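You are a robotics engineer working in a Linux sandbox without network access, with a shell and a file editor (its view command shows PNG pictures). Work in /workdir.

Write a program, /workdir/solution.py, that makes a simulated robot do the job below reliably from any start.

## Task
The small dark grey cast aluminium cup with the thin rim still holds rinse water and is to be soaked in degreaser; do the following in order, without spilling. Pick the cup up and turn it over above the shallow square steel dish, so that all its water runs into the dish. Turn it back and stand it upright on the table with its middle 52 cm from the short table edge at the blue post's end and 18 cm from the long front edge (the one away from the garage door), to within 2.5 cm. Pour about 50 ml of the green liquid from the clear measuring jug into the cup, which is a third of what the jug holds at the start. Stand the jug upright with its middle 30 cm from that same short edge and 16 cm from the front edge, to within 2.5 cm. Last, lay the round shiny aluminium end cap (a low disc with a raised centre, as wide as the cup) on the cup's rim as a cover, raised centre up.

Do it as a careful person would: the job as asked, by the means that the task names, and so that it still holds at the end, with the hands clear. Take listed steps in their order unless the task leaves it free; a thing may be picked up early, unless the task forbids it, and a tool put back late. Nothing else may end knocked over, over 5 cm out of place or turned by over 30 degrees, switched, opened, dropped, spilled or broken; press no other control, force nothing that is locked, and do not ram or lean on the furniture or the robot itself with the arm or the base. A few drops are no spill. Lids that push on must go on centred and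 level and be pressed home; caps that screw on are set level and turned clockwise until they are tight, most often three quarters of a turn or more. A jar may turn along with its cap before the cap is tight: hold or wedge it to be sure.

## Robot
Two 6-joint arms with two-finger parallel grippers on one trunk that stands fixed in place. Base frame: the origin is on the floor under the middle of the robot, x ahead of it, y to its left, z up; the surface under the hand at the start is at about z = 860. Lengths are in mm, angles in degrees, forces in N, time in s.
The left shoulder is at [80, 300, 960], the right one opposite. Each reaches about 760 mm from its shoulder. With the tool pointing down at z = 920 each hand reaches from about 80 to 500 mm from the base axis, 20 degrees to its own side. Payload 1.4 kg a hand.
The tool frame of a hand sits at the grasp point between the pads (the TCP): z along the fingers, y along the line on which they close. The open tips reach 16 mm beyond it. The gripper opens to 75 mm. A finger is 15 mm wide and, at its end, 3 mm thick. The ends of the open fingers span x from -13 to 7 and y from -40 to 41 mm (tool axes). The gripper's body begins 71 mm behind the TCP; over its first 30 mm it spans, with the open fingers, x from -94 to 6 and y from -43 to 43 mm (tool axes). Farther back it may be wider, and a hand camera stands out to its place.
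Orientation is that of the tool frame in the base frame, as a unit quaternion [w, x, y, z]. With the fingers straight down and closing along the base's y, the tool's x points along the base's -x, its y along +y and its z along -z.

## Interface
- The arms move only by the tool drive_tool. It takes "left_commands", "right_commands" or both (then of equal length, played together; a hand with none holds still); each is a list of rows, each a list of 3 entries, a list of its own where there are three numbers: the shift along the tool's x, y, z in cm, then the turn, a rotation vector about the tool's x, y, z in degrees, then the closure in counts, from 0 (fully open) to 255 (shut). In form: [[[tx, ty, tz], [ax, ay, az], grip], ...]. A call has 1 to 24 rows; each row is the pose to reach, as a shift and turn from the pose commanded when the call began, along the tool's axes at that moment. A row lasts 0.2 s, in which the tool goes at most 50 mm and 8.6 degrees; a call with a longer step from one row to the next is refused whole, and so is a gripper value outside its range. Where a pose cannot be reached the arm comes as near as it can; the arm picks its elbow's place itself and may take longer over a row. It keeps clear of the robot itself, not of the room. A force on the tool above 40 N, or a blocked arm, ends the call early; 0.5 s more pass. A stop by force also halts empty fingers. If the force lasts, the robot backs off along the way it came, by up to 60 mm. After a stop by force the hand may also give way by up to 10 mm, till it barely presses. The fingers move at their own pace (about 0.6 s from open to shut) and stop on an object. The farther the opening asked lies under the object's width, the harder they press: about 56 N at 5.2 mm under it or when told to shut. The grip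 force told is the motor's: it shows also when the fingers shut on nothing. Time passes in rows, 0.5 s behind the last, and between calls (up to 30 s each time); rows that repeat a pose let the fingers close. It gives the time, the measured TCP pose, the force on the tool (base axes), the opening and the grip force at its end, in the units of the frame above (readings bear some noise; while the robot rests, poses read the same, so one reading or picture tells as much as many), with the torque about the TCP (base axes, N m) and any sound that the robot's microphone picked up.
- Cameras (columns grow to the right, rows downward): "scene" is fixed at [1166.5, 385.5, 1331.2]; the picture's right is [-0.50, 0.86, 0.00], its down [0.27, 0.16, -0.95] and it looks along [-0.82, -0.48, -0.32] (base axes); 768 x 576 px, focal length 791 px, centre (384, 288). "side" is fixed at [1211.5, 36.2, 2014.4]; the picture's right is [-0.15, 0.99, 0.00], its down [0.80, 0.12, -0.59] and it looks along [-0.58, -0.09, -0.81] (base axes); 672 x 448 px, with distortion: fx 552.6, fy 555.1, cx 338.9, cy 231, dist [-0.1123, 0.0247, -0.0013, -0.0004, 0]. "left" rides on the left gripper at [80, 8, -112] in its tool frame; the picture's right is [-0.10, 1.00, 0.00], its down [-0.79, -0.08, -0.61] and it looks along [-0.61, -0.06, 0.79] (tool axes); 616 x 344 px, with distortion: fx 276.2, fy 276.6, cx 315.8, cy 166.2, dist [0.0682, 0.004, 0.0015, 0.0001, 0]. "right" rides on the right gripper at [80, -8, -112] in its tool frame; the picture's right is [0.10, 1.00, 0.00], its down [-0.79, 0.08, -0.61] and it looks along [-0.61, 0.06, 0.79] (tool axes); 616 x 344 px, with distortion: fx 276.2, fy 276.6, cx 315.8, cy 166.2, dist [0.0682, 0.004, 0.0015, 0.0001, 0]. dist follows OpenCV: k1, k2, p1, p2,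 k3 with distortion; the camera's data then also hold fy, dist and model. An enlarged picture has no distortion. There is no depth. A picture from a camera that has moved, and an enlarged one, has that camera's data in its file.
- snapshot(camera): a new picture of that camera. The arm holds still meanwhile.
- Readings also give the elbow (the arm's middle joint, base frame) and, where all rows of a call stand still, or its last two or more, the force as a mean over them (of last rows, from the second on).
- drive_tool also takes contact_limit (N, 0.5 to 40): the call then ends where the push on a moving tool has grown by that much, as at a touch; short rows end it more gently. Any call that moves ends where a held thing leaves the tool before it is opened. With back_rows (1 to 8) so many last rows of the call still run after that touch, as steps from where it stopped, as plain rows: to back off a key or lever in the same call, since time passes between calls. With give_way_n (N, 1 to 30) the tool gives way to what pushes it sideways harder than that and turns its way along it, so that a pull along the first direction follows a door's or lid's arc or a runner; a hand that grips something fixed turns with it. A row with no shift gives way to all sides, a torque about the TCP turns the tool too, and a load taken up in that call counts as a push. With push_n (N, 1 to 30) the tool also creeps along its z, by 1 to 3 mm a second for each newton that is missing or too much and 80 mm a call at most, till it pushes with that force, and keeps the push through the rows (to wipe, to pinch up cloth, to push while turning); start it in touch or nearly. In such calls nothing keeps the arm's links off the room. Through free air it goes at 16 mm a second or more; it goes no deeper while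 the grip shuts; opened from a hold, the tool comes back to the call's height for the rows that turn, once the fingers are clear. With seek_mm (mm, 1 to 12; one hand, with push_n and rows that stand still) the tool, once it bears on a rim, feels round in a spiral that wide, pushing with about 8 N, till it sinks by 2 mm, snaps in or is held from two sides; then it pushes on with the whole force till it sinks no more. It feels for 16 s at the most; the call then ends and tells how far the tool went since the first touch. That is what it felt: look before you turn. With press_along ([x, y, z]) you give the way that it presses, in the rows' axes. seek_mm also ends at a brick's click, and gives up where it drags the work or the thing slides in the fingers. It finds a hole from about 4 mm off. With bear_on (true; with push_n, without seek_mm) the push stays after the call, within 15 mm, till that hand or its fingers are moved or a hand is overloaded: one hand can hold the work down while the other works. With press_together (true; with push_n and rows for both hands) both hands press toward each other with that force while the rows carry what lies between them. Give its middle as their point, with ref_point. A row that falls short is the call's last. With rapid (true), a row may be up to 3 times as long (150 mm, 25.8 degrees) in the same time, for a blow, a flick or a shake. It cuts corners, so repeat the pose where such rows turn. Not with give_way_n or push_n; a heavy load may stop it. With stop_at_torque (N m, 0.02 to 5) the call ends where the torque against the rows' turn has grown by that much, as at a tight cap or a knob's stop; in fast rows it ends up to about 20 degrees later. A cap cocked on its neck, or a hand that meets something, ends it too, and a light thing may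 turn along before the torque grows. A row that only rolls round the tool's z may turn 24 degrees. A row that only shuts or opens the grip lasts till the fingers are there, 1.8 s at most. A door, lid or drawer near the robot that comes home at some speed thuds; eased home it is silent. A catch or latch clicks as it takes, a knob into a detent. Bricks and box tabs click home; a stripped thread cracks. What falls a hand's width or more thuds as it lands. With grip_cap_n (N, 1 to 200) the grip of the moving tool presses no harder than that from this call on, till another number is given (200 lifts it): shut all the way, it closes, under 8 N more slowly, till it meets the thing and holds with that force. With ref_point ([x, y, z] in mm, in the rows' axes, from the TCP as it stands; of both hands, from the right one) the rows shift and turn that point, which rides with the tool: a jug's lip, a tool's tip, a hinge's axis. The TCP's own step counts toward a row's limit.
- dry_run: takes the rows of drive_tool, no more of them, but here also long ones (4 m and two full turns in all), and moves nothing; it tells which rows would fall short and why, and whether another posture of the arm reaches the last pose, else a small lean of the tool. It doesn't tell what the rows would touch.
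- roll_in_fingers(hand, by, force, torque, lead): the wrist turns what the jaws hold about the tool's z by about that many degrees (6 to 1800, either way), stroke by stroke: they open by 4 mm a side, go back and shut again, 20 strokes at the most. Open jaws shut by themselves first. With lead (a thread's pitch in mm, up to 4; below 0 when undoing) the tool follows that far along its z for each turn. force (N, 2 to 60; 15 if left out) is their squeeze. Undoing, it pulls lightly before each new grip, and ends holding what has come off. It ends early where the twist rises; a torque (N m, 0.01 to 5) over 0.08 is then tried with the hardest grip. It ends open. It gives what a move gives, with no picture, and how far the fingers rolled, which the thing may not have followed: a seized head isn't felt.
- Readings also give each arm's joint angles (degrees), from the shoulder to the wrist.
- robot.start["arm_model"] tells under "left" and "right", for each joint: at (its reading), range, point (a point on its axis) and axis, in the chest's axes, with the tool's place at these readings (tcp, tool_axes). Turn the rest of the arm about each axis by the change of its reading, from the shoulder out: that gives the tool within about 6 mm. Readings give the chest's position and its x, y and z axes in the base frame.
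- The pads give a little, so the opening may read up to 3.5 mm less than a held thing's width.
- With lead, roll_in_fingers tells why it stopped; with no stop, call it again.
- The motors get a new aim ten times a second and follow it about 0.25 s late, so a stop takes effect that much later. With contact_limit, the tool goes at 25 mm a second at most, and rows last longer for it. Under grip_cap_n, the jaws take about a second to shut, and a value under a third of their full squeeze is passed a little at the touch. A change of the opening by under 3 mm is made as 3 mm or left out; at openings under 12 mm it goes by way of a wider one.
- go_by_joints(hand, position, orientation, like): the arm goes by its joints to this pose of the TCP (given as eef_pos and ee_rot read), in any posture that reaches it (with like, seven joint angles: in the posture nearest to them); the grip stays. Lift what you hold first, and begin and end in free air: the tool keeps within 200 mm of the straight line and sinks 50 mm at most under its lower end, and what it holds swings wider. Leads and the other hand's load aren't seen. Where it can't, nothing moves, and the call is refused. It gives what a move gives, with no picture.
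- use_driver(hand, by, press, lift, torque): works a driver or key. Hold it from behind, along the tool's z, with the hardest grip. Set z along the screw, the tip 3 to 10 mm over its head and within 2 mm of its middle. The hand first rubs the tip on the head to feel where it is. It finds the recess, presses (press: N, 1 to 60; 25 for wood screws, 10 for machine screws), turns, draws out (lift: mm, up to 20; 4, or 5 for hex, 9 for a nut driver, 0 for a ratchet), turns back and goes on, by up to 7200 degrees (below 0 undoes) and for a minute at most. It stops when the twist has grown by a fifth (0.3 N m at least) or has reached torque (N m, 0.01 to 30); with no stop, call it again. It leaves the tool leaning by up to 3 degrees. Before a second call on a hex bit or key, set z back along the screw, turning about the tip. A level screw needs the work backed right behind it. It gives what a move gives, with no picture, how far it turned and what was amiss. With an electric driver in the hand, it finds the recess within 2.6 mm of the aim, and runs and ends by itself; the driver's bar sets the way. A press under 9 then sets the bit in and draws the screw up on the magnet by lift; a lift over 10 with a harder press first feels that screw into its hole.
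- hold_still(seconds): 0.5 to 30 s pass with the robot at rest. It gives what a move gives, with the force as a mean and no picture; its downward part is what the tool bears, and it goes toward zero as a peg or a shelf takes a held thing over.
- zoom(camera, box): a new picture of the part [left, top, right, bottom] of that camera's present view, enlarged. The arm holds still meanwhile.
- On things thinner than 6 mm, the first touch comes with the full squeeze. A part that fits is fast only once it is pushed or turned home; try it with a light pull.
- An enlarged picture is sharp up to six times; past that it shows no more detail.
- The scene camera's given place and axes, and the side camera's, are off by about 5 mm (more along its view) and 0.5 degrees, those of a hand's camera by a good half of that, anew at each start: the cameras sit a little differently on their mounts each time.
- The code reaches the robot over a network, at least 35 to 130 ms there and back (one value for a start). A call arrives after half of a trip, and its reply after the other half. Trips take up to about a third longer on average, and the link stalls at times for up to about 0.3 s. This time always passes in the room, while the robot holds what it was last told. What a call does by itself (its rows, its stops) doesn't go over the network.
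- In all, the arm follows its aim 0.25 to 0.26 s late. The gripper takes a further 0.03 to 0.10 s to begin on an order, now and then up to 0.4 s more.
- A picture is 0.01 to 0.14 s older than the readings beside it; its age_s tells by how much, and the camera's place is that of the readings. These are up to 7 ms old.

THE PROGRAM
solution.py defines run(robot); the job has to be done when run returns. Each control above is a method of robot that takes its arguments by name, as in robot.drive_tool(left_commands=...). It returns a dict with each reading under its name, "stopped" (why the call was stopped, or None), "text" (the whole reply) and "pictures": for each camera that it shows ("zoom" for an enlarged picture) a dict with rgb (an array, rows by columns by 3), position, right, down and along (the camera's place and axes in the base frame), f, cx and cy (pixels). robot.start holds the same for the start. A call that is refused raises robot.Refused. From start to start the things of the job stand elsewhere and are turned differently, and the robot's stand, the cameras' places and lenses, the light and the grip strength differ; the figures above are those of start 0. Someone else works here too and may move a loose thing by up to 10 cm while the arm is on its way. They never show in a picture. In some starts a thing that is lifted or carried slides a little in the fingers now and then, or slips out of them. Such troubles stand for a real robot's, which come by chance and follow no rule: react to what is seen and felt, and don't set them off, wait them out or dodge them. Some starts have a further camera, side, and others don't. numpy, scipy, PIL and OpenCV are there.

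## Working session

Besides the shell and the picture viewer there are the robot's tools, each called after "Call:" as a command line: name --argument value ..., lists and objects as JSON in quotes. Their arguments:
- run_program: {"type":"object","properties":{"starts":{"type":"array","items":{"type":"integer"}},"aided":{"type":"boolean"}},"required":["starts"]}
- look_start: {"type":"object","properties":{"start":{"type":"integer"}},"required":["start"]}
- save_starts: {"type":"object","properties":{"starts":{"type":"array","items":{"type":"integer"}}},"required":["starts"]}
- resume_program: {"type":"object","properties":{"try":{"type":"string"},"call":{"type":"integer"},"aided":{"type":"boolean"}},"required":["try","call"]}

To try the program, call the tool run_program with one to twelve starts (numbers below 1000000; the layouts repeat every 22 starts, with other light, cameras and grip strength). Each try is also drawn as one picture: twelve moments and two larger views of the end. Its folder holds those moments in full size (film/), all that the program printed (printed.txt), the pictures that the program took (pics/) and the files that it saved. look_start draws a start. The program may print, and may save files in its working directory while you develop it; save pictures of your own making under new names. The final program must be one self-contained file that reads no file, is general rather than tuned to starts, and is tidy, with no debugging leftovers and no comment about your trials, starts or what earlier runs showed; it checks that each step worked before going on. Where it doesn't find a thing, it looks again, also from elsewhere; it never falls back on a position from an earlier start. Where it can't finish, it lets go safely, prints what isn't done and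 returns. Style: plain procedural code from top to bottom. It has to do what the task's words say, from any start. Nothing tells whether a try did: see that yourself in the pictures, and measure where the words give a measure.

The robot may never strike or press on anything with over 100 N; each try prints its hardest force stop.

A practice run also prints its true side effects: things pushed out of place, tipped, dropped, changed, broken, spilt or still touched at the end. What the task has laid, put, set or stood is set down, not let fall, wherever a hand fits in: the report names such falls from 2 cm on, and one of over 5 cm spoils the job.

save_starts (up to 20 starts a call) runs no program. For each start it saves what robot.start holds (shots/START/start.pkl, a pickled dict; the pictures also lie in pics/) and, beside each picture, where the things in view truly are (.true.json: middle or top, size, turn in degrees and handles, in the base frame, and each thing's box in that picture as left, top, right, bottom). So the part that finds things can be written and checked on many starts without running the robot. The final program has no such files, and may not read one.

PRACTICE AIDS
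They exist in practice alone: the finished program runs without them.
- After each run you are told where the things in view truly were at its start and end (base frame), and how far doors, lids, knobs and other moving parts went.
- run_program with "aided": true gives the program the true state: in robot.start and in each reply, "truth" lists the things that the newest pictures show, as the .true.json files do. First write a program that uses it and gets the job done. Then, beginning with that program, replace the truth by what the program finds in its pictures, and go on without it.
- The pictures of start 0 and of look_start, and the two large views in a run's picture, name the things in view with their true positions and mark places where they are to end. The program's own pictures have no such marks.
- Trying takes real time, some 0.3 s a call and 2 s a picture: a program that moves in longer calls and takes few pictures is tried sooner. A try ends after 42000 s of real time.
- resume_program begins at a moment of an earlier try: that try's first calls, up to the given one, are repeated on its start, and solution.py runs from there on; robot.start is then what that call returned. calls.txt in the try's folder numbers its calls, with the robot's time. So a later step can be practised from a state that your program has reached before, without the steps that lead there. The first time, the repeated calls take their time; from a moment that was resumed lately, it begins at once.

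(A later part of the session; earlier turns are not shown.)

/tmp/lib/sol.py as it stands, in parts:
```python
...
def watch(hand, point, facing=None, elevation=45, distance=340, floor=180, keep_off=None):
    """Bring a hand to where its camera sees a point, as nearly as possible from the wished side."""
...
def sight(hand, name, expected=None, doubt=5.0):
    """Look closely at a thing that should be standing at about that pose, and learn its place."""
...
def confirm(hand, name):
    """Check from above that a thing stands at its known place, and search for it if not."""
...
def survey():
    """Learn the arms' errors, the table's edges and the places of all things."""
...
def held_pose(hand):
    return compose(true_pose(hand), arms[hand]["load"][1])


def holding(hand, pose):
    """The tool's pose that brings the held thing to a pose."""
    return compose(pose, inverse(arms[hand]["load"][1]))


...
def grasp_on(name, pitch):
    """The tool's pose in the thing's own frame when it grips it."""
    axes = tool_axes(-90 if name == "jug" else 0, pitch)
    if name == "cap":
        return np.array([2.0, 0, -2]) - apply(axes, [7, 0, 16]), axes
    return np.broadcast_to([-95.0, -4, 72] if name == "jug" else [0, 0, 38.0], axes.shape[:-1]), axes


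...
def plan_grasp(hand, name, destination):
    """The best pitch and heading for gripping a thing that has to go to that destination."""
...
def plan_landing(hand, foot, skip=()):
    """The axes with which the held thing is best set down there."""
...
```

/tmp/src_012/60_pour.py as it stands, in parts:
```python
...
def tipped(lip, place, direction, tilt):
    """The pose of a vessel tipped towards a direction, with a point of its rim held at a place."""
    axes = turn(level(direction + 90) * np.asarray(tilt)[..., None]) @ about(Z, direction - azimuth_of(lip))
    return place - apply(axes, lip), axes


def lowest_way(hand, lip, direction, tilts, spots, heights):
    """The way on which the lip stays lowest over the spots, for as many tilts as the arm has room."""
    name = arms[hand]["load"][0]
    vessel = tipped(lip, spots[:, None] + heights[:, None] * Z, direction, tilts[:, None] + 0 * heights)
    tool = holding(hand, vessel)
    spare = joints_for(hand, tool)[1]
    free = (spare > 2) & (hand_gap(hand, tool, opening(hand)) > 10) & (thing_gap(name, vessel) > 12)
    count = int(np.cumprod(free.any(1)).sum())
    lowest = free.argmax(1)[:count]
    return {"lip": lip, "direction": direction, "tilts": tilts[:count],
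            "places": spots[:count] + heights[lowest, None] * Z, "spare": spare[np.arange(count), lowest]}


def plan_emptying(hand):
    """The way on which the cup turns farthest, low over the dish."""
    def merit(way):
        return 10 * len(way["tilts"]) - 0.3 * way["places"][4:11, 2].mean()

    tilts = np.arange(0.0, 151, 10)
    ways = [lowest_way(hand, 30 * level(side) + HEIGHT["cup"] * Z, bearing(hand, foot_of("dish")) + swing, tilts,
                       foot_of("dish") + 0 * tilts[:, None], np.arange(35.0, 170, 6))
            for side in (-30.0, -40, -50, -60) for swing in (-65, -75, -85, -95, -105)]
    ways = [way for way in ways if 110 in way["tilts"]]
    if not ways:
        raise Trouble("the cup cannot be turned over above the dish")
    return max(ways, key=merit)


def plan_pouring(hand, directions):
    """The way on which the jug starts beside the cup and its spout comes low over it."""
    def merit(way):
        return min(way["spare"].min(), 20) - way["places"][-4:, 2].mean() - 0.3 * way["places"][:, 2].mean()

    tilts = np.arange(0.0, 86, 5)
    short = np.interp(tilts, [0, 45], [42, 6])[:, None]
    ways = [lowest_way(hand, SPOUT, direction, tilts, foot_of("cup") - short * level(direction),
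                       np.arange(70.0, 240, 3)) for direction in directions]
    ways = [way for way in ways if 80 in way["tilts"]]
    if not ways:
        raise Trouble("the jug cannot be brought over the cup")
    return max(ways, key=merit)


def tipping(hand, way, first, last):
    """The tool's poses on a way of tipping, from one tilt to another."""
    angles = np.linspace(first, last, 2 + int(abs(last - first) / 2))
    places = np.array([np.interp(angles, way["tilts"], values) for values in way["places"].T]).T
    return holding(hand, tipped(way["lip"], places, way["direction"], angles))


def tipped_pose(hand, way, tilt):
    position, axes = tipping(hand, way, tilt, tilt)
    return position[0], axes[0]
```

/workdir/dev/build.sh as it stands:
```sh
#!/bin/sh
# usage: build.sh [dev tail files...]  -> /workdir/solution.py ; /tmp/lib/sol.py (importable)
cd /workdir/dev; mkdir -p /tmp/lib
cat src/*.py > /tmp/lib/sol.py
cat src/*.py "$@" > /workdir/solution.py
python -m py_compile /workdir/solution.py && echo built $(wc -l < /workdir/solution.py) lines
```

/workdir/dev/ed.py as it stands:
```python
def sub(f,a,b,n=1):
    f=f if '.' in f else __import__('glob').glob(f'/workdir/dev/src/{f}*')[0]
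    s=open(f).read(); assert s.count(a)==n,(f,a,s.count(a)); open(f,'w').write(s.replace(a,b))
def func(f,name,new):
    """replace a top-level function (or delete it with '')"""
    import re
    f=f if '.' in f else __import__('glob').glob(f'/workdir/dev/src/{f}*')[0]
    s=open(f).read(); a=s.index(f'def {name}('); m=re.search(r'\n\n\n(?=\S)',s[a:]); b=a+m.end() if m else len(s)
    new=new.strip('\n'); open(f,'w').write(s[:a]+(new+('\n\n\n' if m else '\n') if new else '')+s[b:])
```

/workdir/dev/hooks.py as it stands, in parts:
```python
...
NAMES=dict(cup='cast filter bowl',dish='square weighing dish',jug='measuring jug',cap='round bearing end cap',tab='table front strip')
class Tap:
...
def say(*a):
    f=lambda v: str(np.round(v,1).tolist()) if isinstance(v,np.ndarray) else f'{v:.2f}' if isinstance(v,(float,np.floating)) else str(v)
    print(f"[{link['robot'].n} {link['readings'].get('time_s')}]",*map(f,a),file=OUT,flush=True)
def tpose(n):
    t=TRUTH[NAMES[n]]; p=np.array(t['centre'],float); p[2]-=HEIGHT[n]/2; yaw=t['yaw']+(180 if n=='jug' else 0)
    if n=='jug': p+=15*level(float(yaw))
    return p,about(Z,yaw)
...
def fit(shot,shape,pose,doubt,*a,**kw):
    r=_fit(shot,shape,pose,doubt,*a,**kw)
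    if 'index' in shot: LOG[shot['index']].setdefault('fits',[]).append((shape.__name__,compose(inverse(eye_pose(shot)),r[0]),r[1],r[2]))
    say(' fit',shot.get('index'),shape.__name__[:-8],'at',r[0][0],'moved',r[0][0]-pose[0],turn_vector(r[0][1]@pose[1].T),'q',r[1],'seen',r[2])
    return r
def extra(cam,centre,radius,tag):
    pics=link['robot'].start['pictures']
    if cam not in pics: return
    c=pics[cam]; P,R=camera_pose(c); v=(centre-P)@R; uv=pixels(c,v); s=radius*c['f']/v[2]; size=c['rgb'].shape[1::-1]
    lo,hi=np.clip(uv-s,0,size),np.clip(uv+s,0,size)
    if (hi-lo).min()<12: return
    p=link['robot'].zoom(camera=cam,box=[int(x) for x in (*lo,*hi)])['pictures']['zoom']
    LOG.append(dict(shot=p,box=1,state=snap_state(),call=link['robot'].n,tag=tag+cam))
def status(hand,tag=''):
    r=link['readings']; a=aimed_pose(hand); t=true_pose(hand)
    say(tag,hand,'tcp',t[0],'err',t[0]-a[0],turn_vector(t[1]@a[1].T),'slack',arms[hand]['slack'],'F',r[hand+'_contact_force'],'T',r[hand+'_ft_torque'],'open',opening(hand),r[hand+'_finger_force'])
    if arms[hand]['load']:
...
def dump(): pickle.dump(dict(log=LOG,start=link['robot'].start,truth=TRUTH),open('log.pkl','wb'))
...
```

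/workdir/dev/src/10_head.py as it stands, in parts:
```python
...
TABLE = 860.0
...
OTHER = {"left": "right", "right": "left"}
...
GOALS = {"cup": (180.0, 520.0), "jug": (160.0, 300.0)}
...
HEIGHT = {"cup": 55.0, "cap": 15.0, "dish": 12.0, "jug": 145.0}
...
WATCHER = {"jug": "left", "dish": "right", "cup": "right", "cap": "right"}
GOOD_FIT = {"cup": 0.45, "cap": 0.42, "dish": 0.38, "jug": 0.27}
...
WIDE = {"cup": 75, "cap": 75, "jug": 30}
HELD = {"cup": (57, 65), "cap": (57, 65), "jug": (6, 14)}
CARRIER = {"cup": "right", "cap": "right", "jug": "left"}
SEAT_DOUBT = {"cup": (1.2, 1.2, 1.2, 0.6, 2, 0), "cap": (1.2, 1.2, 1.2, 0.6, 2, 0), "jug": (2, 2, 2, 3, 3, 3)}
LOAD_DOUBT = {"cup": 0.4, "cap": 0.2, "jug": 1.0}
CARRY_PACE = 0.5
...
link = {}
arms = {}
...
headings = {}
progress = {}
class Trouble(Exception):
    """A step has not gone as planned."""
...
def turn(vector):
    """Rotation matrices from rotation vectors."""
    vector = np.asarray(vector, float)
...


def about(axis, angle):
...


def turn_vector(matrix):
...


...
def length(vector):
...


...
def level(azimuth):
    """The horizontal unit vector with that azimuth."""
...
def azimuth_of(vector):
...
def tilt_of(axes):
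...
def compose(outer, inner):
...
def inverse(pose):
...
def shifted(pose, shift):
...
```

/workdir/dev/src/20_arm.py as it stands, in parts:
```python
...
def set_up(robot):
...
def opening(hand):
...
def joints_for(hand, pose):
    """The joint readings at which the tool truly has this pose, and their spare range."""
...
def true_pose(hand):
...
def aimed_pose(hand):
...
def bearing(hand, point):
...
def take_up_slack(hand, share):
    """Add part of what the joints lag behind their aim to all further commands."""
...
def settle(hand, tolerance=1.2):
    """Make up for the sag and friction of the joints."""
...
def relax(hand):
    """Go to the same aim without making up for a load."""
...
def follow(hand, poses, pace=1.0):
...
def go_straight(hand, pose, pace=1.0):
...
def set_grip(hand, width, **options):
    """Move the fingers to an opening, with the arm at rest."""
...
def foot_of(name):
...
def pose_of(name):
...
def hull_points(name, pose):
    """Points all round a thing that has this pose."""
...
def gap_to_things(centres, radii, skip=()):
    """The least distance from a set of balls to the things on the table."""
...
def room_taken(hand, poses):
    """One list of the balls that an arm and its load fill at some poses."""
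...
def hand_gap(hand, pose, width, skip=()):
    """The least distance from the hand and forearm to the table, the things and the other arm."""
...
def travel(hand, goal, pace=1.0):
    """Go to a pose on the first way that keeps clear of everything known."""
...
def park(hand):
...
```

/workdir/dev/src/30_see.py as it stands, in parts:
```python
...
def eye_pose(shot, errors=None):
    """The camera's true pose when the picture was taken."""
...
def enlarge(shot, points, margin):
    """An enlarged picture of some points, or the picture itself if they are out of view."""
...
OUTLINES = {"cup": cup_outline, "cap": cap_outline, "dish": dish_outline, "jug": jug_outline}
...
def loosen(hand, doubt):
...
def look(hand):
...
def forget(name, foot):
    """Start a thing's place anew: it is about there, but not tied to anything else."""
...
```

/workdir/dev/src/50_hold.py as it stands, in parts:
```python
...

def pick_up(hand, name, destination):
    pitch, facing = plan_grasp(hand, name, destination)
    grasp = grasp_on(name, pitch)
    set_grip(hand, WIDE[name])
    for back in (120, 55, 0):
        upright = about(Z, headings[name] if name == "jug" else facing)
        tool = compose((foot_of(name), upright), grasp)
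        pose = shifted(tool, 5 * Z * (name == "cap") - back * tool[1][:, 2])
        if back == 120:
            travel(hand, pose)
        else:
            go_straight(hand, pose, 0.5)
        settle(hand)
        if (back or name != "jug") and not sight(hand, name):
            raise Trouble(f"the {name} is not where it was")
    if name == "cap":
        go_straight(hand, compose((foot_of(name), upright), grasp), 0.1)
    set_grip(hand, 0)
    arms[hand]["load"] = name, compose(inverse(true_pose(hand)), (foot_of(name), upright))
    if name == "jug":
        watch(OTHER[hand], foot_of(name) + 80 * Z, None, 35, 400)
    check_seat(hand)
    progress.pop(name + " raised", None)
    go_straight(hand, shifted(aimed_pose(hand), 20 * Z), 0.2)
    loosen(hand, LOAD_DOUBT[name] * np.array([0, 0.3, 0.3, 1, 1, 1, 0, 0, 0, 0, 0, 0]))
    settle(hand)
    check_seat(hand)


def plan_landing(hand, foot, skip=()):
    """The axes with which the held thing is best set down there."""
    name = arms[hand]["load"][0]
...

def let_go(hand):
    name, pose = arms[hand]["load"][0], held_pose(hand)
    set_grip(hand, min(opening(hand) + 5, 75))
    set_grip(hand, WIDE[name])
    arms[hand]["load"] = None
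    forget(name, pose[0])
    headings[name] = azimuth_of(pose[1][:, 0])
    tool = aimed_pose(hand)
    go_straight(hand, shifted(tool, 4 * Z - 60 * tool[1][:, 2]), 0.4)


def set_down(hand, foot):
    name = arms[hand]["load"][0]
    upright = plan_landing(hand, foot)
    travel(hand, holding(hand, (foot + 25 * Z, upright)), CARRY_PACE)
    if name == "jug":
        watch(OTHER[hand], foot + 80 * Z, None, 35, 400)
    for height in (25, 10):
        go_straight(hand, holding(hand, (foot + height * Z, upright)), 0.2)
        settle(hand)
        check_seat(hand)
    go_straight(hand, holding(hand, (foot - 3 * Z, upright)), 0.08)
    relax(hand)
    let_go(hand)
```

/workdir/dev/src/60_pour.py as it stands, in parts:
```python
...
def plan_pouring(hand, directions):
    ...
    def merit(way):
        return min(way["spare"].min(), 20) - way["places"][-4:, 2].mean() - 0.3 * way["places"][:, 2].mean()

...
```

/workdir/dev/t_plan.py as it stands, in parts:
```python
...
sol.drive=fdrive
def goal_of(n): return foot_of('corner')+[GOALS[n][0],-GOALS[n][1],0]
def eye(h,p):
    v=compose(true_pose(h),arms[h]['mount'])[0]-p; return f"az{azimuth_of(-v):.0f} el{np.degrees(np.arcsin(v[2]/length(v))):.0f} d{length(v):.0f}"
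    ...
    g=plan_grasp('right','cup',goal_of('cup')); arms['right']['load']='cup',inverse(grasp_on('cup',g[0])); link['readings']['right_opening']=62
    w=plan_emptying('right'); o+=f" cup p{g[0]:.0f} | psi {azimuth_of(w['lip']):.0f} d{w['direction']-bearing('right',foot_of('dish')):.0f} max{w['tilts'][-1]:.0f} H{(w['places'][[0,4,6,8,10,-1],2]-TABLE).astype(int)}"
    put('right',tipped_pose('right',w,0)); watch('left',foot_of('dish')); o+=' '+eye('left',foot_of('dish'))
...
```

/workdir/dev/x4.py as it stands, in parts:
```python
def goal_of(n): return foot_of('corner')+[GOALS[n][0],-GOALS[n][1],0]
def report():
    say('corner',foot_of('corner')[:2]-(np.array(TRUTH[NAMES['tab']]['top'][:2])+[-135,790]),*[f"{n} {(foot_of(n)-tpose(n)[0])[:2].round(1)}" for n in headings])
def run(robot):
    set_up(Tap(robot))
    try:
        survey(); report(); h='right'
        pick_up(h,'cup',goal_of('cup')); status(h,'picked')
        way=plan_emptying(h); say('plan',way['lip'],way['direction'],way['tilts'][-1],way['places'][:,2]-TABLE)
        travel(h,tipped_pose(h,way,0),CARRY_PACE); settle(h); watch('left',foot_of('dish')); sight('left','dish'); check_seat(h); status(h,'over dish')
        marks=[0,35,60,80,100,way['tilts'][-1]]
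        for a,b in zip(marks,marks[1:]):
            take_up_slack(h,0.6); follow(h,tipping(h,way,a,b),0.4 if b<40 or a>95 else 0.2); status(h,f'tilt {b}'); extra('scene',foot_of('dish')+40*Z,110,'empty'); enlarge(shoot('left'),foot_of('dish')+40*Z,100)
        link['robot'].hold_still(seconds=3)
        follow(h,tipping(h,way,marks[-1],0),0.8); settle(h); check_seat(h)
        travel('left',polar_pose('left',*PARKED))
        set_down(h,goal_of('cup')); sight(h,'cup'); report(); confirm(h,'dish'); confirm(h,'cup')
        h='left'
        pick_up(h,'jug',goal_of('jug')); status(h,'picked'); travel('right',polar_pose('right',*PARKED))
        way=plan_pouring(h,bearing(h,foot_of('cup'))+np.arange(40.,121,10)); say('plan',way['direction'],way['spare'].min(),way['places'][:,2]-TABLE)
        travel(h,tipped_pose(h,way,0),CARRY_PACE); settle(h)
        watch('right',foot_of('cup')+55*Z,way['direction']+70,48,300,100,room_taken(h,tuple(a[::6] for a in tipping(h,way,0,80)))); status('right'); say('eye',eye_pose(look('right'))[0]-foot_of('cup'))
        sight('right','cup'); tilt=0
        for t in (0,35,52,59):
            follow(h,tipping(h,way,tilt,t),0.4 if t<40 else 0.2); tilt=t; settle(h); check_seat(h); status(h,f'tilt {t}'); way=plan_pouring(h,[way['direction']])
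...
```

```bash
cd /workdir/dev && python - <<'EOF'
from ed import *
func('50','check_seat','''
def in_fingers(hand):
    least, most = HELD[arms[hand]["load"][0]]
    return least < opening(hand) < most


def check_seat(hand):
    """Measure how the held thing sits in the fingers; the other hand's camera sees the jug."""
    name = arms[hand]["load"][0]
    if not in_fingers(hand):
        raise Trouble(f"the {name} is not between the fingers")
    shot = look(OTHER[hand] if name == "jug" else hand)
    close = enlarge(shot, hull_points(name, held_pose(hand)), 12)
    first, doubt = arms[hand]["first seat"], np.array(SEAT_DOUBT[name])
    firm = fit(close, OUTLINES[name], compose(true_pose(hand), first), doubt, 2000, pivot=inverse(first)[0])
    slid = fit(close, OUTLINES[name], held_pose(hand), 3 * doubt, 2000, pivot=inverse(first)[0])
    pose, quality, seen = slid if slid[1] > 1.12 * firm[1] else firm
    if quality < GOOD_FIT[name] or seen < 0.3:
        return False
    arms[hand]["load"] = name, compose(inverse(true_pose(hand)), pose)
    return True
''')
func('50','pick_up','''
def pick_up(hand, name, destination):
    pitch, facing = plan_grasp(hand, name, destination)
    grasp = grasp_on(name, pitch)
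    set_grip(hand, WIDE[name])
    for back in (120, 55, 0):
        upright = about(Z, headings[name] if name == "jug" else facing)
        tool = compose((foot_of(name), upright), grasp)
        pose = shifted(tool, 5 * Z * (name == "cap") - back * tool[1][:, 2])
        if back == 120:
            travel(hand, pose)
        else:
            go_straight(hand, pose, 0.5)
        settle(hand)
        if (back or name != "jug") and not sight(hand, name):
            raise Trouble(f"the {name} is not where it was")
    if name == "cap":
        go_straight(hand, compose((foot_of(name), upright), grasp), 0.1)
    set_grip(hand, 0)
    arms[hand]["first seat"] = compose(inverse(true_pose(hand)), (foot_of(name), upright))
    arms[hand]["load"] = name, arms[hand]["first seat"]
    if not in_fingers(hand):
        raise Trouble(f"the fingers have missed the {name}")
    if name != "jug" and check_seat(hand):
        arms[hand]["first seat"] = arms[hand]["load"][1]
    go_straight(hand, shifted(aimed_pose(hand), 22 * Z), 0.2)
    loosen(hand, LOAD_DOUBT[name] * np.array([0, 0.3, 0.3, 1, 1, 1, 0, 0, 0, 0, 0, 0]))
    settle(hand)
    if not in_fingers(hand) or name != "jug" and not check_seat(hand):
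        raise Trouble(f"the {name} has not come up with the fingers")
''')
func('50','let_go','''
def let_go(hand):
    name, pose = arms[hand]["load"][0], held_pose(hand)
    arms[hand]["load"] = None
    set_grip(hand, min(opening(hand) + 5, 75))
    set_grip(hand, WIDE[name])
    forget(name, pose[0])
    headings[name] = azimuth_of(pose[1][:, 0])
    back_off(hand)


def back_off(hand):
    tool = aimed_pose(hand)
    go_straight(hand, shifted(tool, 4 * Z - 60 * tool[1][:, 2]), 0.4)
''')
func('50','set_down','''
def set_down(hand, foot):
    name = arms[hand]["load"][0]
    upright = plan_landing(hand, foot)
    travel(hand, holding(hand, (foot + 25 * Z, upright)), CARRY_PACE)
    if name == "jug":
        watch(OTHER[hand], foot + 80 * Z, 95, 35, 400, keep_off=room_taken(hand, true_pose(hand)))
    for height in (25, 10):
        go_straight(hand, holding(hand, (foot + height * Z, upright)), 0.2)
        settle(hand)
        check_seat(hand)
    go_straight(hand, holding(hand, (foot - 3 * Z, upright)), 0.08)
    relax(hand)
    let_go(hand)
''')
func('60','lowest_way','''
def lowest_way(hand, lip, direction, tilts, spots, heights):
    """The way on which the lip stays lowest over the spots, for as many tilts as the arm has room."""
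    name = arms[hand]["load"][0]
    vessel = tipped(lip, spots[:, None] + heights[:, None] * Z, direction, tilts[:, None] + 0 * heights)
    tool, points = holding(hand, vessel), hull_points(name, vessel)
    spare = joints_for(hand, tool)[1]
    margin = np.interp(tilts, [30, 55], [14, 5])[:, None]
    free = ((spare > 4) & (hand_gap(hand, tool, opening(hand)) > margin + 2)
            & (gap_to_things(points, 0) > margin) & (points[..., 2].min(-1) > TABLE + 13))
    count = int(np.cumprod(free.any(1)).sum())
    lowest = free.argmax(1)[:count]
    return {"lip": lip, "direction": direction, "tilts": tilts[:count],
            "places": spots[:count] + heights[lowest, None] * Z, "spare": spare[np.arange(count), lowest]}
''')
func('60','plan_emptying','''
def plan_emptying(hand):
    """The way on which the cup turns farthest, low over the dish."""
    def merit(way):
        return 4 * len(way["tilts"]) - 0.4 * way["places"][8:21, 2].mean()

    tilts = np.arange(0.0, 141, 5)
    ways = [lowest_way(hand, 30 * level(side) + HEIGHT["cup"] * Z, bearing(hand, foot_of("dish")) + swing,
                       tilts, foot_of("dish") + 0 * tilts[:, None], np.arange(26.0, 170, 4))
            for side in (-30.0, -40, -50, -60) for swing in (-65, -75, -85, -95, -105)]
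    ways = [way for way in ways if 110 in way["tilts"]]
    if not ways:
        raise Trouble("the cup cannot be turned over above the dish")
    return max(ways, key=merit)
''')
sub('60','[42, 6])','[42, 12])')
sub('60','np.arange(70.0, 240, 3)','np.arange(62.0, 240, 2)')
open('src/60_pour.py','a').write('''

def tip(hand, way, tilt, pace):
    """Tip the held vessel along its way, from its present tilt."""
    now = tilt_of(compose(aimed_pose(hand), arms[hand]["load"][1])[1])
    arms[hand]["way"] = way
    poses = tipping(hand, way, now, tilt)
    fade = np.linspace(1, 0, len(poses[0]))[:, None]
    start = aimed_pose(hand)
    swing = turn_vector(start[1] @ poses[1][0].T)
    follow(hand, (poses[0] + fade * (start[0] - poses[0][0]), turn(fade * swing) @ poses[1]), pace)


def right_again(hand):
    """Turn a tipped vessel upright."""
    way = arms[hand].pop("way")
    if tilt_of(held_pose(hand)[1]) > 50:
        tip(hand, way, 45, 0.35)
    tip(hand, way, 0, 0.5)
    arms[hand].pop("way")
    settle(hand)
''')
open('src/70_job.py','w').write('''

# ---------------------------------------------------------------- the job

def goal_of(name):
    return foot_of("corner") + [GOALS[name][0], -GOALS[name][1] + 7 * (name == "jug"), 0]


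def review(first=()):
    """Check where all things stand, as someone may have moved them."""
    for name in sorted(WATCHER, key=lambda name: name in first):
        confirm(WATCHER[name], name)
        if WATCHER[name] == "left":
            park("left")


def empty_cup():
    pick_up("right", "cup", goal_of("cup"))
    way = plan_emptying("right")
    travel("right", tipped_pose("right", way, 0), CARRY_PACE)
    settle("right")
    watch("left", foot_of("dish"))
    if not (sight("left", "dish") and check_seat("right")):
        raise Trouble("the cup is not seen above the dish")
    way = plan_emptying("right")
    tip("right", way, 30, 0.3)
    settle("right")
    for tilt in (40, 50, 60, 70, 80, 90, 100, way["tilts"][-1]):
        take_up_slack("right", 0.6)
        tip("right", way, tilt, 0.1 if tilt <= 100 else 0.3)
    link["robot"].hold_still(seconds=3)
    right_again("right")
    park("left")


def stand(name):
    """Stand a thing at its goal, unless it is there already."""
    hand = CARRIER[name]
    if arms[hand]["load"] is None:
        if length(foot_of(name) - goal_of(name)) < 13:
            return
        pick_up(hand, name, goal_of(name))
    set_down(hand, goal_of(name))
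    park(OTHER[hand])
    confirm(hand, name)
    park(hand)
    if length(foot_of(name) - goal_of(name)) > 13:
        raise Trouble(f"the {name} does not stand at its goal")


def dose():
    review(["jug"])
    stand("cup")
    park("right")
    pick_up("left", "jug", goal_of("jug"))
    way = plan_pouring("left", bearing("left", foot_of("cup")) + np.arange(40.0, 121, 10))
    travel("left", tipped_pose("left", way, 0), CARRY_PACE)
    settle("left")
    swept = room_taken("left", tuple(part[::6] for part in tipping("left", way, 0, 80)))
    watch("right", foot_of("cup") + 55 * Z, way["direction"] + 70, 48, 300, 100, swept)
    if not sight("right", "cup"):
        raise Trouble("the cup is not where it was")
    for tilt in (0, 35, 52, 60, 60):
        tip("left", way, tilt, 0.4 if tilt < 40 else 0.15)
        settle("left")
        if not check_seat("left"):
            raise Trouble("the jug is not seen beside the cup")
        way = plan_pouring("left", [way["direction"]])
    pour(way)
    right_again("left")


def cover_cup():
    review(["cap"])
    stand("cup")
    stand("jug")
    pick_up("right", "cap", foot_of("cup") + HEIGHT["cup"] * Z)
    upright = plan_landing("right", foot_of("cup") + HEIGHT["cup"] * Z, ("cup",))
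    travel("right", holding("right", (foot_of("cup") + 85 * Z, upright)), CARRY_PACE)
    for height in (85, 65):
        go_straight("right", holding("right", (foot_of("cup") + height * Z, upright)), 0.2)
        settle("right")
        if not (check_seat("right") and sight("right", "cup")):
            raise Trouble("the cap is not seen above the cup")
    go_straight("right", holding("right", (foot_of("cup") + 52 * Z, upright)), 0.08)
    progress["cap raised"] = HEIGHT["cup"]
    let_go("right")
    watch("right", foot_of("cap"))
    if not sight("right", "cap"):
        raise Trouble("the cap is not seen on the cup")
    park("right")
''')
open('x5.py','w').write('''
def report():
    say('corner',foot_of('corner')[:2]-(np.array(TRUTH[NAMES['tab']]['top'][:2])+[-135,790]),*[f"{n} {(foot_of(n)-tpose(n)[0])[:2].round(1)}" for n in headings])
_tip=tip
def tip(h,way,t,pace):
    _tip(h,way,t,pace)
    if h=='right' and t in (60,90): extra('scene',foot_of('dish')+40*Z,110,'empty')
    status(h,f'tilt {t}')
def pour(way):
    shot=look('right'); say('way',way['direction'],way['places'][:,2]-TABLE,'eye',eye_pose(shot)[0]-foot_of('cup'))
    for t in [63,65,66,67,68,69,70,71,72,73,74,74.5]:
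        take_up_slack('left',0.5); tip('left',way,t,0.05)
        link['robot'].hold_still(seconds=1.5); enlarge(shot,hull_points('cup',pose_of('cup')),6)
        if t in (68,73): extra('scene',foot_of('cup')+60*Z,90,'pour')
def run(robot):
    set_up(Tap(robot))
    try:
        survey(); report(); empty_cup(); stand('cup'); report(); dose(); enlarge(look('right'),hull_points('cup',pose_of('cup')),6); stand('jug'); report(); cover_cup(); report()
        extra('scene',foot_of('jug')+30*Z,80,'jug'); extra('scene',foot_of('cup')+30*Z,80,'cup')
    except Trouble as e: say('TROUBLE',e); print(e)
    finally: dump()
''')
sub('t_plan.py',"def goal_of(n): return foot_of('corner')+[GOALS[n][0],-GOALS[n][1],0]\n","")
sub('t_plan.py',"[[0,4,6,8,10,-1],2]","[[0,8,12,16,20,-1],2]")
EOF
./build.sh hooks.py x5.py && python t_plan.py
```

```text
built 1417 lines
0 cup p52 | psi -30 d-95 max130 H[82 66 46 30 38 82] az-52 el45 d510 | jug p66 d26 s26 H[158 144 114  72  62  62  62] az96 el48 d350| cap p45 s0 5.4
1 cup p52 | psi -30 d-95 max130 H[82 66 46 30 30 82] az-48 el40 d510 | jug p66 d74 s33 H[172 144 114  72  62  62  62] az104 el30 d400| cap p45 s0 5.4
2 cup p52 | psi -30 d-95 max130 H[82 66 46 30 30 82] az-52 el40 d510 | jug p66 d30 s26 H[158 144 114  72  62  62  62] az100 el48 d350| cap p45 s0 5.3
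3 cup p52 | psi -30 d-95 max130 H[82 66 46 30 34 82] az-51 el40 d510 | jug p66 d27 s25 H[162 144 114  72  62  62  62] az87 el48 d350| cap p45 s0 5.2
4 cup p52 | psi -30 d-95 max130 H[82 66 46 30 38 82] az-52 el45 d510 | jug p66 d31 s24 H[158 144 114  72  62  62  62] az91 el43 d350| cap p45 s0 5.2
5 cup p52 | psi -30 d-95 max130 H[82 66 46 30 38 82] az-49 el40 d510 | jug p66 d30 s26 H[170 144 114  72  62  62  62] az100 el48 d350| cap p45 s0 5.2
6 cup p52 | psi -30 d-95 max130 H[82 66 46 30 30 82] az-45 el45 d510 | jug p66 d36 s26 H[158 144 114  72  62  62  62] az96 el43 d350| cap p51 s-5 5.3
7 cup p52 | psi -30 d-95 max130 H[82 66 46 30 42 82] az-48 el40 d510 | jug p66 d34 s25 H[158 144 114  72  62  62  62] az104 el48 d350| cap p45 s0 5.5
8 cup p52 | psi -30 d-95 max130 H[82 66 46 30 34 82] az-50 el45 d510 | jug p66 d27 s25 H[158 144 114  72  62  62  62] az87 el48 d350| cap p45 s0 5.4
9 cup p52 | psi -30 d-85 max125 H[82 66 46 30 38 78] az-54 el40 d590 | jug p66 d26 s26 H[158 144 114  72  62  62  62] az96 el48 d350| cap p45 s0 5.4
10 cup p52 | psi -30 d-95 max130 H[82 66 46 30 38 82] az-51 el45 d510 | jug p66 d30 s26 H[176 158 114  72  62  62  62] az100 el48 d350| cap p45 s0 5.3
11 cup p52 | psi -30 d-95 max130 H[82 66 46 30 42 82] az-56 el40 d510 | jug p66 d26 s26 H[158 144 114  72  62  62  62] az86 el43 d350| cap p45 s0 5.4
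12 cup p52 | psi -40 d-85 max125 H[82 66 46 30 38 78] az-41 el45 d510 | jug p66 d36 s26 H[158 144 114  72  62  62  62] az96 el43 d350| cap p51 s0 5.4
13 cup p52 | psi -30 d-95 max130 H[82 66 46 30 38 82] az-48 el40 d510 | jug p66 d34 s25 H[158 144 114  72  62  62  62] az104 el48 d350| cap p45 s0 5.4
14 cup p52 | psi -30 d-95 max130 H[82 66 46 30 30 82] az-45 el40 d510 | jug p66 d36 s26 H[164 144 114  72  62  62  62] az96 el43 d350| cap p51 s-15 5.3
15 cup p52 | psi -30 d-95 max130 H[82 66 46 30 30 82] az-55 el45 d510 | jug p66 d26 s26 H[158 144 114  72  62  62  62] az96 el48 d350| cap p45 s0 5.3
16 cup p55 | psi -30 d-95 max130 H[82 66 46 30 26 74] az-49 el40 d510 | jug p66 d44 s28 H[158 144 114  72  62  62  62] az84 el43 d400| cap p54 s-10 5.3
17 cup p52 | psi -30 d-95 max130 H[82 66 46 30 30 82] az-55 el40 d510 | jug p66 d28 s27 H[158 144 114  72  62  62  62] az88 el43 d350| cap p45 s0 5.3
18 cup p52 | psi -30 d-95 max130 H[82 66 46 30 30 82] az-52 el40 d510 | jug p66 d31 s24 H[176 144 114  72  62  62  62] az91 el43 d350| cap p45 s0 5.3
19 cup p52 | psi -30 d-95 max130 H[82 66 46 30 38 82] az-52 el45 d510 | jug p66 d32 s26 H[158 144 114  72  62  62  62] az102 el43 d350| cap p48 s0 5.2
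20 cup p52 | psi -30 d-95 max130 H[82 66 46 30 30 82] az-53 el45 d510 | jug p66 d26 s26 H[158 144 114  72  62  62  62] az86 el43 d350| cap p45 s0 5.2
21 cup p52 | psi -30 d-95 max130 H[82 66 46 30 30 82] az-53 el40 d510 | jug p66 d30 s26 H[158 144 114  72  62  62  62] az100 el48 d350| cap p45 s0 5.1
```

```bash
cd /workdir/dev && python - <<'EOF'
from ed import *
sub('60','''        return min(way["spare"].min(), 20) - way["places"][-4:, 2].mean() - 0.3 * way["places"][:, 2].mean()''','''        heights = way["places"][:, 2]
        return min(way["spare"].min(), 20) - heights[-4:].mean() - 0.3 * heights.mean() - 0.15 * way["direction"]''')
EOF
./build.sh hooks.py x5.py && python t_plan.py 1 16 10
```

```text
built 1418 lines
1 cup p52 | psi -30 d-95 max130 H[82 66 46 30 30 82] az-48 el40 d510 | jug p66 d34 s25 H[170 144 114  72  62  62  62] az104 el48 d350| cap p45 s0 5.5
16 cup p55 | psi -30 d-95 max130 H[82 66 46 30 26 74] az-49 el40 d510 | jug p66 d44 s28 H[158 144 114  72  62  62  62] az84 el43 d400| cap p54 s-10 5.5
10 cup p52 | psi -30 d-95 max130 H[82 66 46 30 38 82] az-51 el45 d510 | jug p66 d30 s26 H[176 158 114  72  62  62  62] az100 el48 d350| cap p45 s0 5.4
```

Call:
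run_program --starts '[0,1,6,7,12,16]' --aided true

```text
start 0: the program ran to its end; ended at 31 s after 22 calls; force stops 0; side effects: none; picture: runs/013_start0/film.png
truly, at the start (base frame, mm): cast filter bowl middle [614.0, -58.0, 888.0], turned 128.0 degrees; square weighing dish middle [522.0, -298.0, 866.0], turned -68.0 degrees; table front strip top [525.0, -320.0, 860.0], turned -90.0 degrees; measuring jug middle [578.0, 94.0, 932.0], turned -90.0 degrees; round bearing end cap middle [640.0, -150.0, 868.0], turned -90.0 degrees; steel spur gear middle [725.0, -455.0, 874.0], turned -90.0 degrees; set-screw shaft collar middle [700.0, -530.0, 867.0], turned -90.0 degrees; dark v-belt sheave middle [804.0, 252.0, 872.0], turned -90.0 degrees; split coupling cover middle [810.0, 376.0, 892.0], turned -90.0 degrees; scrubbing brush middle [815.0, -465.0, 877.0], turned -8.0 degrees
truly, at the end (base frame, mm): cast filter bowl middle [614.0, -58.0, 888.0], turned 128.0 degrees; square weighing dish middle [522.0, -298.0, 866.0], turned -68.0 degrees; table front strip top [525.0, -320.0, 860.0], turned -90.0 degrees; measuring jug middle [578.0, 94.0, 932.0], turned -90.0 degrees; round bearing end cap middle [640.0, -150.0, 868.0], turned -90.0 degrees
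truly, parts that move: bearing inner ring turns from 0 (shut) to 360 (open) degrees: 0 at the start, 0 to 0 on the way, 0 at the end
the left arm stopped: left hand out of reach, approached as far as the arm can

start 1: the program ran to its end; ended at 34 s after 25 calls; force stops 0; side effects: none; picture: runs/013_start1/film.png
truly, at the start (base frame, mm): cast filter bowl middle [587.0, 103.0, 888.0], turned -75.0 degrees; square weighing dish middle [452.0, -132.0, 866.0], turned 89.0 degrees; table front strip top [525.0, -220.0, 860.0], turned -90.0 degrees; measuring jug middle [575.0, 340.0, 932.0], turned -90.0 degrees; round bearing end cap middle [595.0, -173.0, 868.0], turned 159.0 degrees; set-screw shaft collar middle [700.0, -430.0, 867.0], turned -90.0 degrees; steel spur gear middle [725.0, -355.0, 874.0], turned -90.0 degrees; tin with rust-guard oil middle [715.0, -545.0, 882.0], turned -90.0 degrees; dark v-belt sheave middle [804.0, 352.0, 872.0], turned -90.0 degrees; scrubbing brush middle [815.0, -365.0, 877.0], turned -8.0 degrees; bearing inner ring middle [821.0, 213.0, 892.0], turned to 0.0 degrees (shut 0.0, open 360.0); black pillow block bearing middle [823.0, 213.0, 893.0], turned -90.0 degrees; push-type grease gun middle [822.0, -455.0, 879.0], turned 2.0 degrees
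truly, at the end (base frame, mm): cast filter bowl middle [587.0, 103.0, 888.0], turned -75.0 degrees; square weighing dish middle [452.0, -132.0, 866.0], turned 89.0 degrees; table front strip top [525.0, -220.0, 860.0], turned -90.0 degrees; measuring jug middle [575.0, 340.0, 932.0], turned -90.0 degrees; round bearing end cap middle [595.0, -173.0, 868.0], turned 159.0 degrees
truly, parts that move: bearing inner ring turns from 0 (shut) to 360 (open) degrees: 0 at the start, 0 to 0 on the way, 0 at the end
the left arm stopped: left hand out of reach, approached as far as the arm can

start 6: the program ran to its end; ended at 88 s after 69 calls; force stops 0; side effects: filter bowl is still touched; picture: runs/013_start6/film.png
truly, at the start (base frame, mm): cast filter bowl middle [577.0, -20.0, 888.0], turned 37.0 degrees; square weighing dish middle [542.0, -175.0, 866.0], turned 97.0 degrees; table front strip top [575.0, -220.0, 860.0], turned -90.0 degrees; measuring jug middle [680.0, 357.0, 932.0], turned -90.0 degrees; round bearing end cap middle [690.0, -50.0, 868.0], turned -90.0 degrees; set-screw shaft collar middle [750.0, -430.0, 867.0], turned -90.0 degrees; steel spur gear middle [775.0, -355.0, 874.0], turned -90.0 degrees; tin with rust-guard oil middle [765.0, -545.0, 882.0], turned -90.0 degrees
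truly, at the end (base frame, mm): cast filter bowl middle [531.0, -147.0, 909.0], turned -32.0 degrees; square weighing dish middle [542.0, -175.0, 866.0], turned 97.0 degrees; table front strip top [575.0, -220.0, 860.0], turned -90.0 degrees; measuring jug middle [680.0, 357.0, 932.0], turned -90.0 degrees; round bearing end cap middle [690.0, -50.0, 868.0], turned -90.0 degrees; steel spur gear middle [775.0, -355.0, 874.0], turned -90.0 degrees; set-screw shaft collar middle [750.0, -430.0, 867.0], turned -90.0 degrees; scrubbing brush middle [865.0, -365.0, 877.0], turned -8.0 degrees
truly, parts that move: bearing inner ring turns from 0 (shut) to 360 (open) degrees: 0 at the start, 0 to 0 on the way, 0 at the end
the cup is not seen above the dish

start 7: the program ran to its end; ended at 459 s after 312 calls; force stops 0; side effects: spilled 8 ml or g; end cap is still touched; something was spilt; picture: runs/013_start7/film.png
truly, at the start (base frame, mm): cast filter bowl middle [609.0, 66.0, 888.0], turned -143.0 degrees; square weighing dish middle [478.0, -164.0, 866.0], turned -53.0 degrees; table front strip top [525.0, -220.0, 860.0], turned -90.0 degrees; measuring jug middle [533.0, 315.0, 932.0], turned -90.0 degrees; round bearing end cap middle [640.0, -50.0, 868.0], turned -90.0 degrees; set-screw shaft collar middle [700.0, -430.0, 867.0], turned -90.0 degrees; steel spur gear middle [725.0, -355.0, 874.0], turned -90.0 degrees; tin with rust-guard oil middle [715.0, -545.0, 882.0], turned -90.0 degrees; scrubbing brush middle [815.0, -365.0, 877.0], turned -8.0 degrees; push-type grease gun middle [822.0, -455.0, 879.0], turned 2.0 degrees
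truly, at the end (base frame, mm): cast filter bowl middle [578.0, 49.0, 888.0], turned -145.0 degrees; square weighing dish middle [478.0, -164.0, 866.0], turned -53.0 degrees; table front strip top [525.0, -220.0, 860.0], turned -90.0 degrees; measuring jug middle [556.0, 259.0, 932.0], turned -91.0 degrees; round bearing end cap middle [576.0, 50.0, 932.0], turned -79.0 degrees; bearing inner ring middle [821.0, 213.0, 892.0], turned to 0.0 degrees (shut 0.0, open 360.0); black pillow block bearing middle [823.0, 213.0, 893.0], turned -90.0 degrees; dark v-belt sheave middle [804.0, 352.0, 872.0], turned -90.0 degrees; brass terminal plate middle [969.0, 30.0, 894.0], turned -90.0 degrees; stainless tank lid middle [950.0, -82.0, 891.0], turned -90.0 degrees; corroded stub shaft middle [965.0, 139.0, 874.0], turned -90.0 degrees; polished stepped shaft middle [872.0, 327.0, 873.0], turned -90.0 degrees; steel spur gear middle [725.0, -355.0, 874.0], turned -90.0 degrees; flanged bronze bush middle [1012.0, 16.0, 896.0], turned -82.0 degrees
truly, parts that move: bearing inner ring turns from 0 (shut) to 360 (open) degrees: 0 at the start, 0 to 0 on the way, 0 at the end; short puller jaw turns from -4 (shut) to 45 (open) degrees: -0 at the start, -0 to -0 on the way, -0 at the end; long puller jaw turns from -4 (shut) to 45 (open) degrees: -0 at the start, -0 to -0 on the way, -0 at the end
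the cap is not seen above the cup

start 12: the program ran to its end; ended at 76 s after 51 calls; force stops 0; side effects: none; picture: runs/013_start12/film.png
truly, at the start (base frame, mm): cast filter bowl middle [580.0, -12.0, 888.0], turned 36.0 degrees; square weighing dish middle [630.0, -197.0, 866.0], turned 0.0 degrees; table front strip top [575.0, -220.0, 860.0], turned -90.0 degrees; measuring jug middle [683.0, 256.0, 932.0], turned -90.0 degrees; round bearing end cap middle [690.0, -50.0, 868.0], turned -90.0 degrees; set-screw shaft collar middle [750.0, -430.0, 867.0], turned -90.0 degrees; steel spur gear middle [775.0, -355.0, 874.0], turned -90.0 degrees; tin with rust-guard oil middle [765.0, -545.0, 882.0], turned -90.0 degrees
truly, at the end (base frame, mm): cast filter bowl middle [580.0, -12.0, 888.0], turned 36.0 degrees; square weighing dish middle [630.0, -197.0, 866.0], turned 0.0 degrees; table front strip top [575.0, -220.0, 860.0], turned -90.0 degrees; measuring jug middle [683.0, 256.0, 932.0], turned -90.0 degrees; round bearing end cap middle [690.0, -50.0, 868.0], turned -90.0 degrees
truly, parts that move: bearing inner ring turns from 0 (shut) to 360 (open) degrees: 0 at the start, 0 to 0 on the way, 0 at the end; grease gun nozzle slides from 0 (shut) to 14 (open) mm: -0 at the start, -0 to -0 on the way, -0 at the end
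the right arm stopped: right hand out of reach, approached as far as the arm can

start 16: the program ran to its end; ended at 139 s after 85 calls; force stops 0; side effects: filter bowl tipped; filter bowl is still touched; picture: runs/013_start16/film.png
truly, at the start (base frame, mm): cast filter bowl middle [580.0, -137.0, 888.0], turned -56.0 degrees; square weighing dish middle [561.0, -284.0, 866.0], turned -143.0 degrees; table front strip top [625.0, -270.0, 860.0], turned -90.0 degrees; measuring jug middle [647.0, 309.0, 932.0], turned -90.0 degrees; round bearing end cap middle [703.0, -187.0, 868.0], turned 160.0 degrees; steel spur gear middle [825.0, -405.0, 874.0], turned -90.0 degrees
truly, at the end (base frame, mm): cast filter bowl middle [581.0, -321.0, 899.0], turned 133.0 degrees; square weighing dish middle [562.0, -285.0, 866.0], turned -143.0 degrees; table front strip top [625.0, -270.0, 860.0], turned -90.0 degrees; measuring jug middle [647.0, 309.0, 932.0], turned -90.0 degrees; round bearing end cap middle [703.0, -187.0, 868.0], turned 160.0 degrees; steel spur gear middle [825.0, -405.0, 874.0], turned -90.0 degrees; scrubbing brush middle [915.0, -415.0, 877.0], turned -8.0 degrees
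truly, parts that move: grease gun nozzle slides from 0 (shut) to 14 (open) mm: -0 at the start, -0 to -0 on the way, -0 at the end
the right arm stopped: stopped in row 11 (right hand): the held thing left the tool; the commanded pose is now the measured one
```

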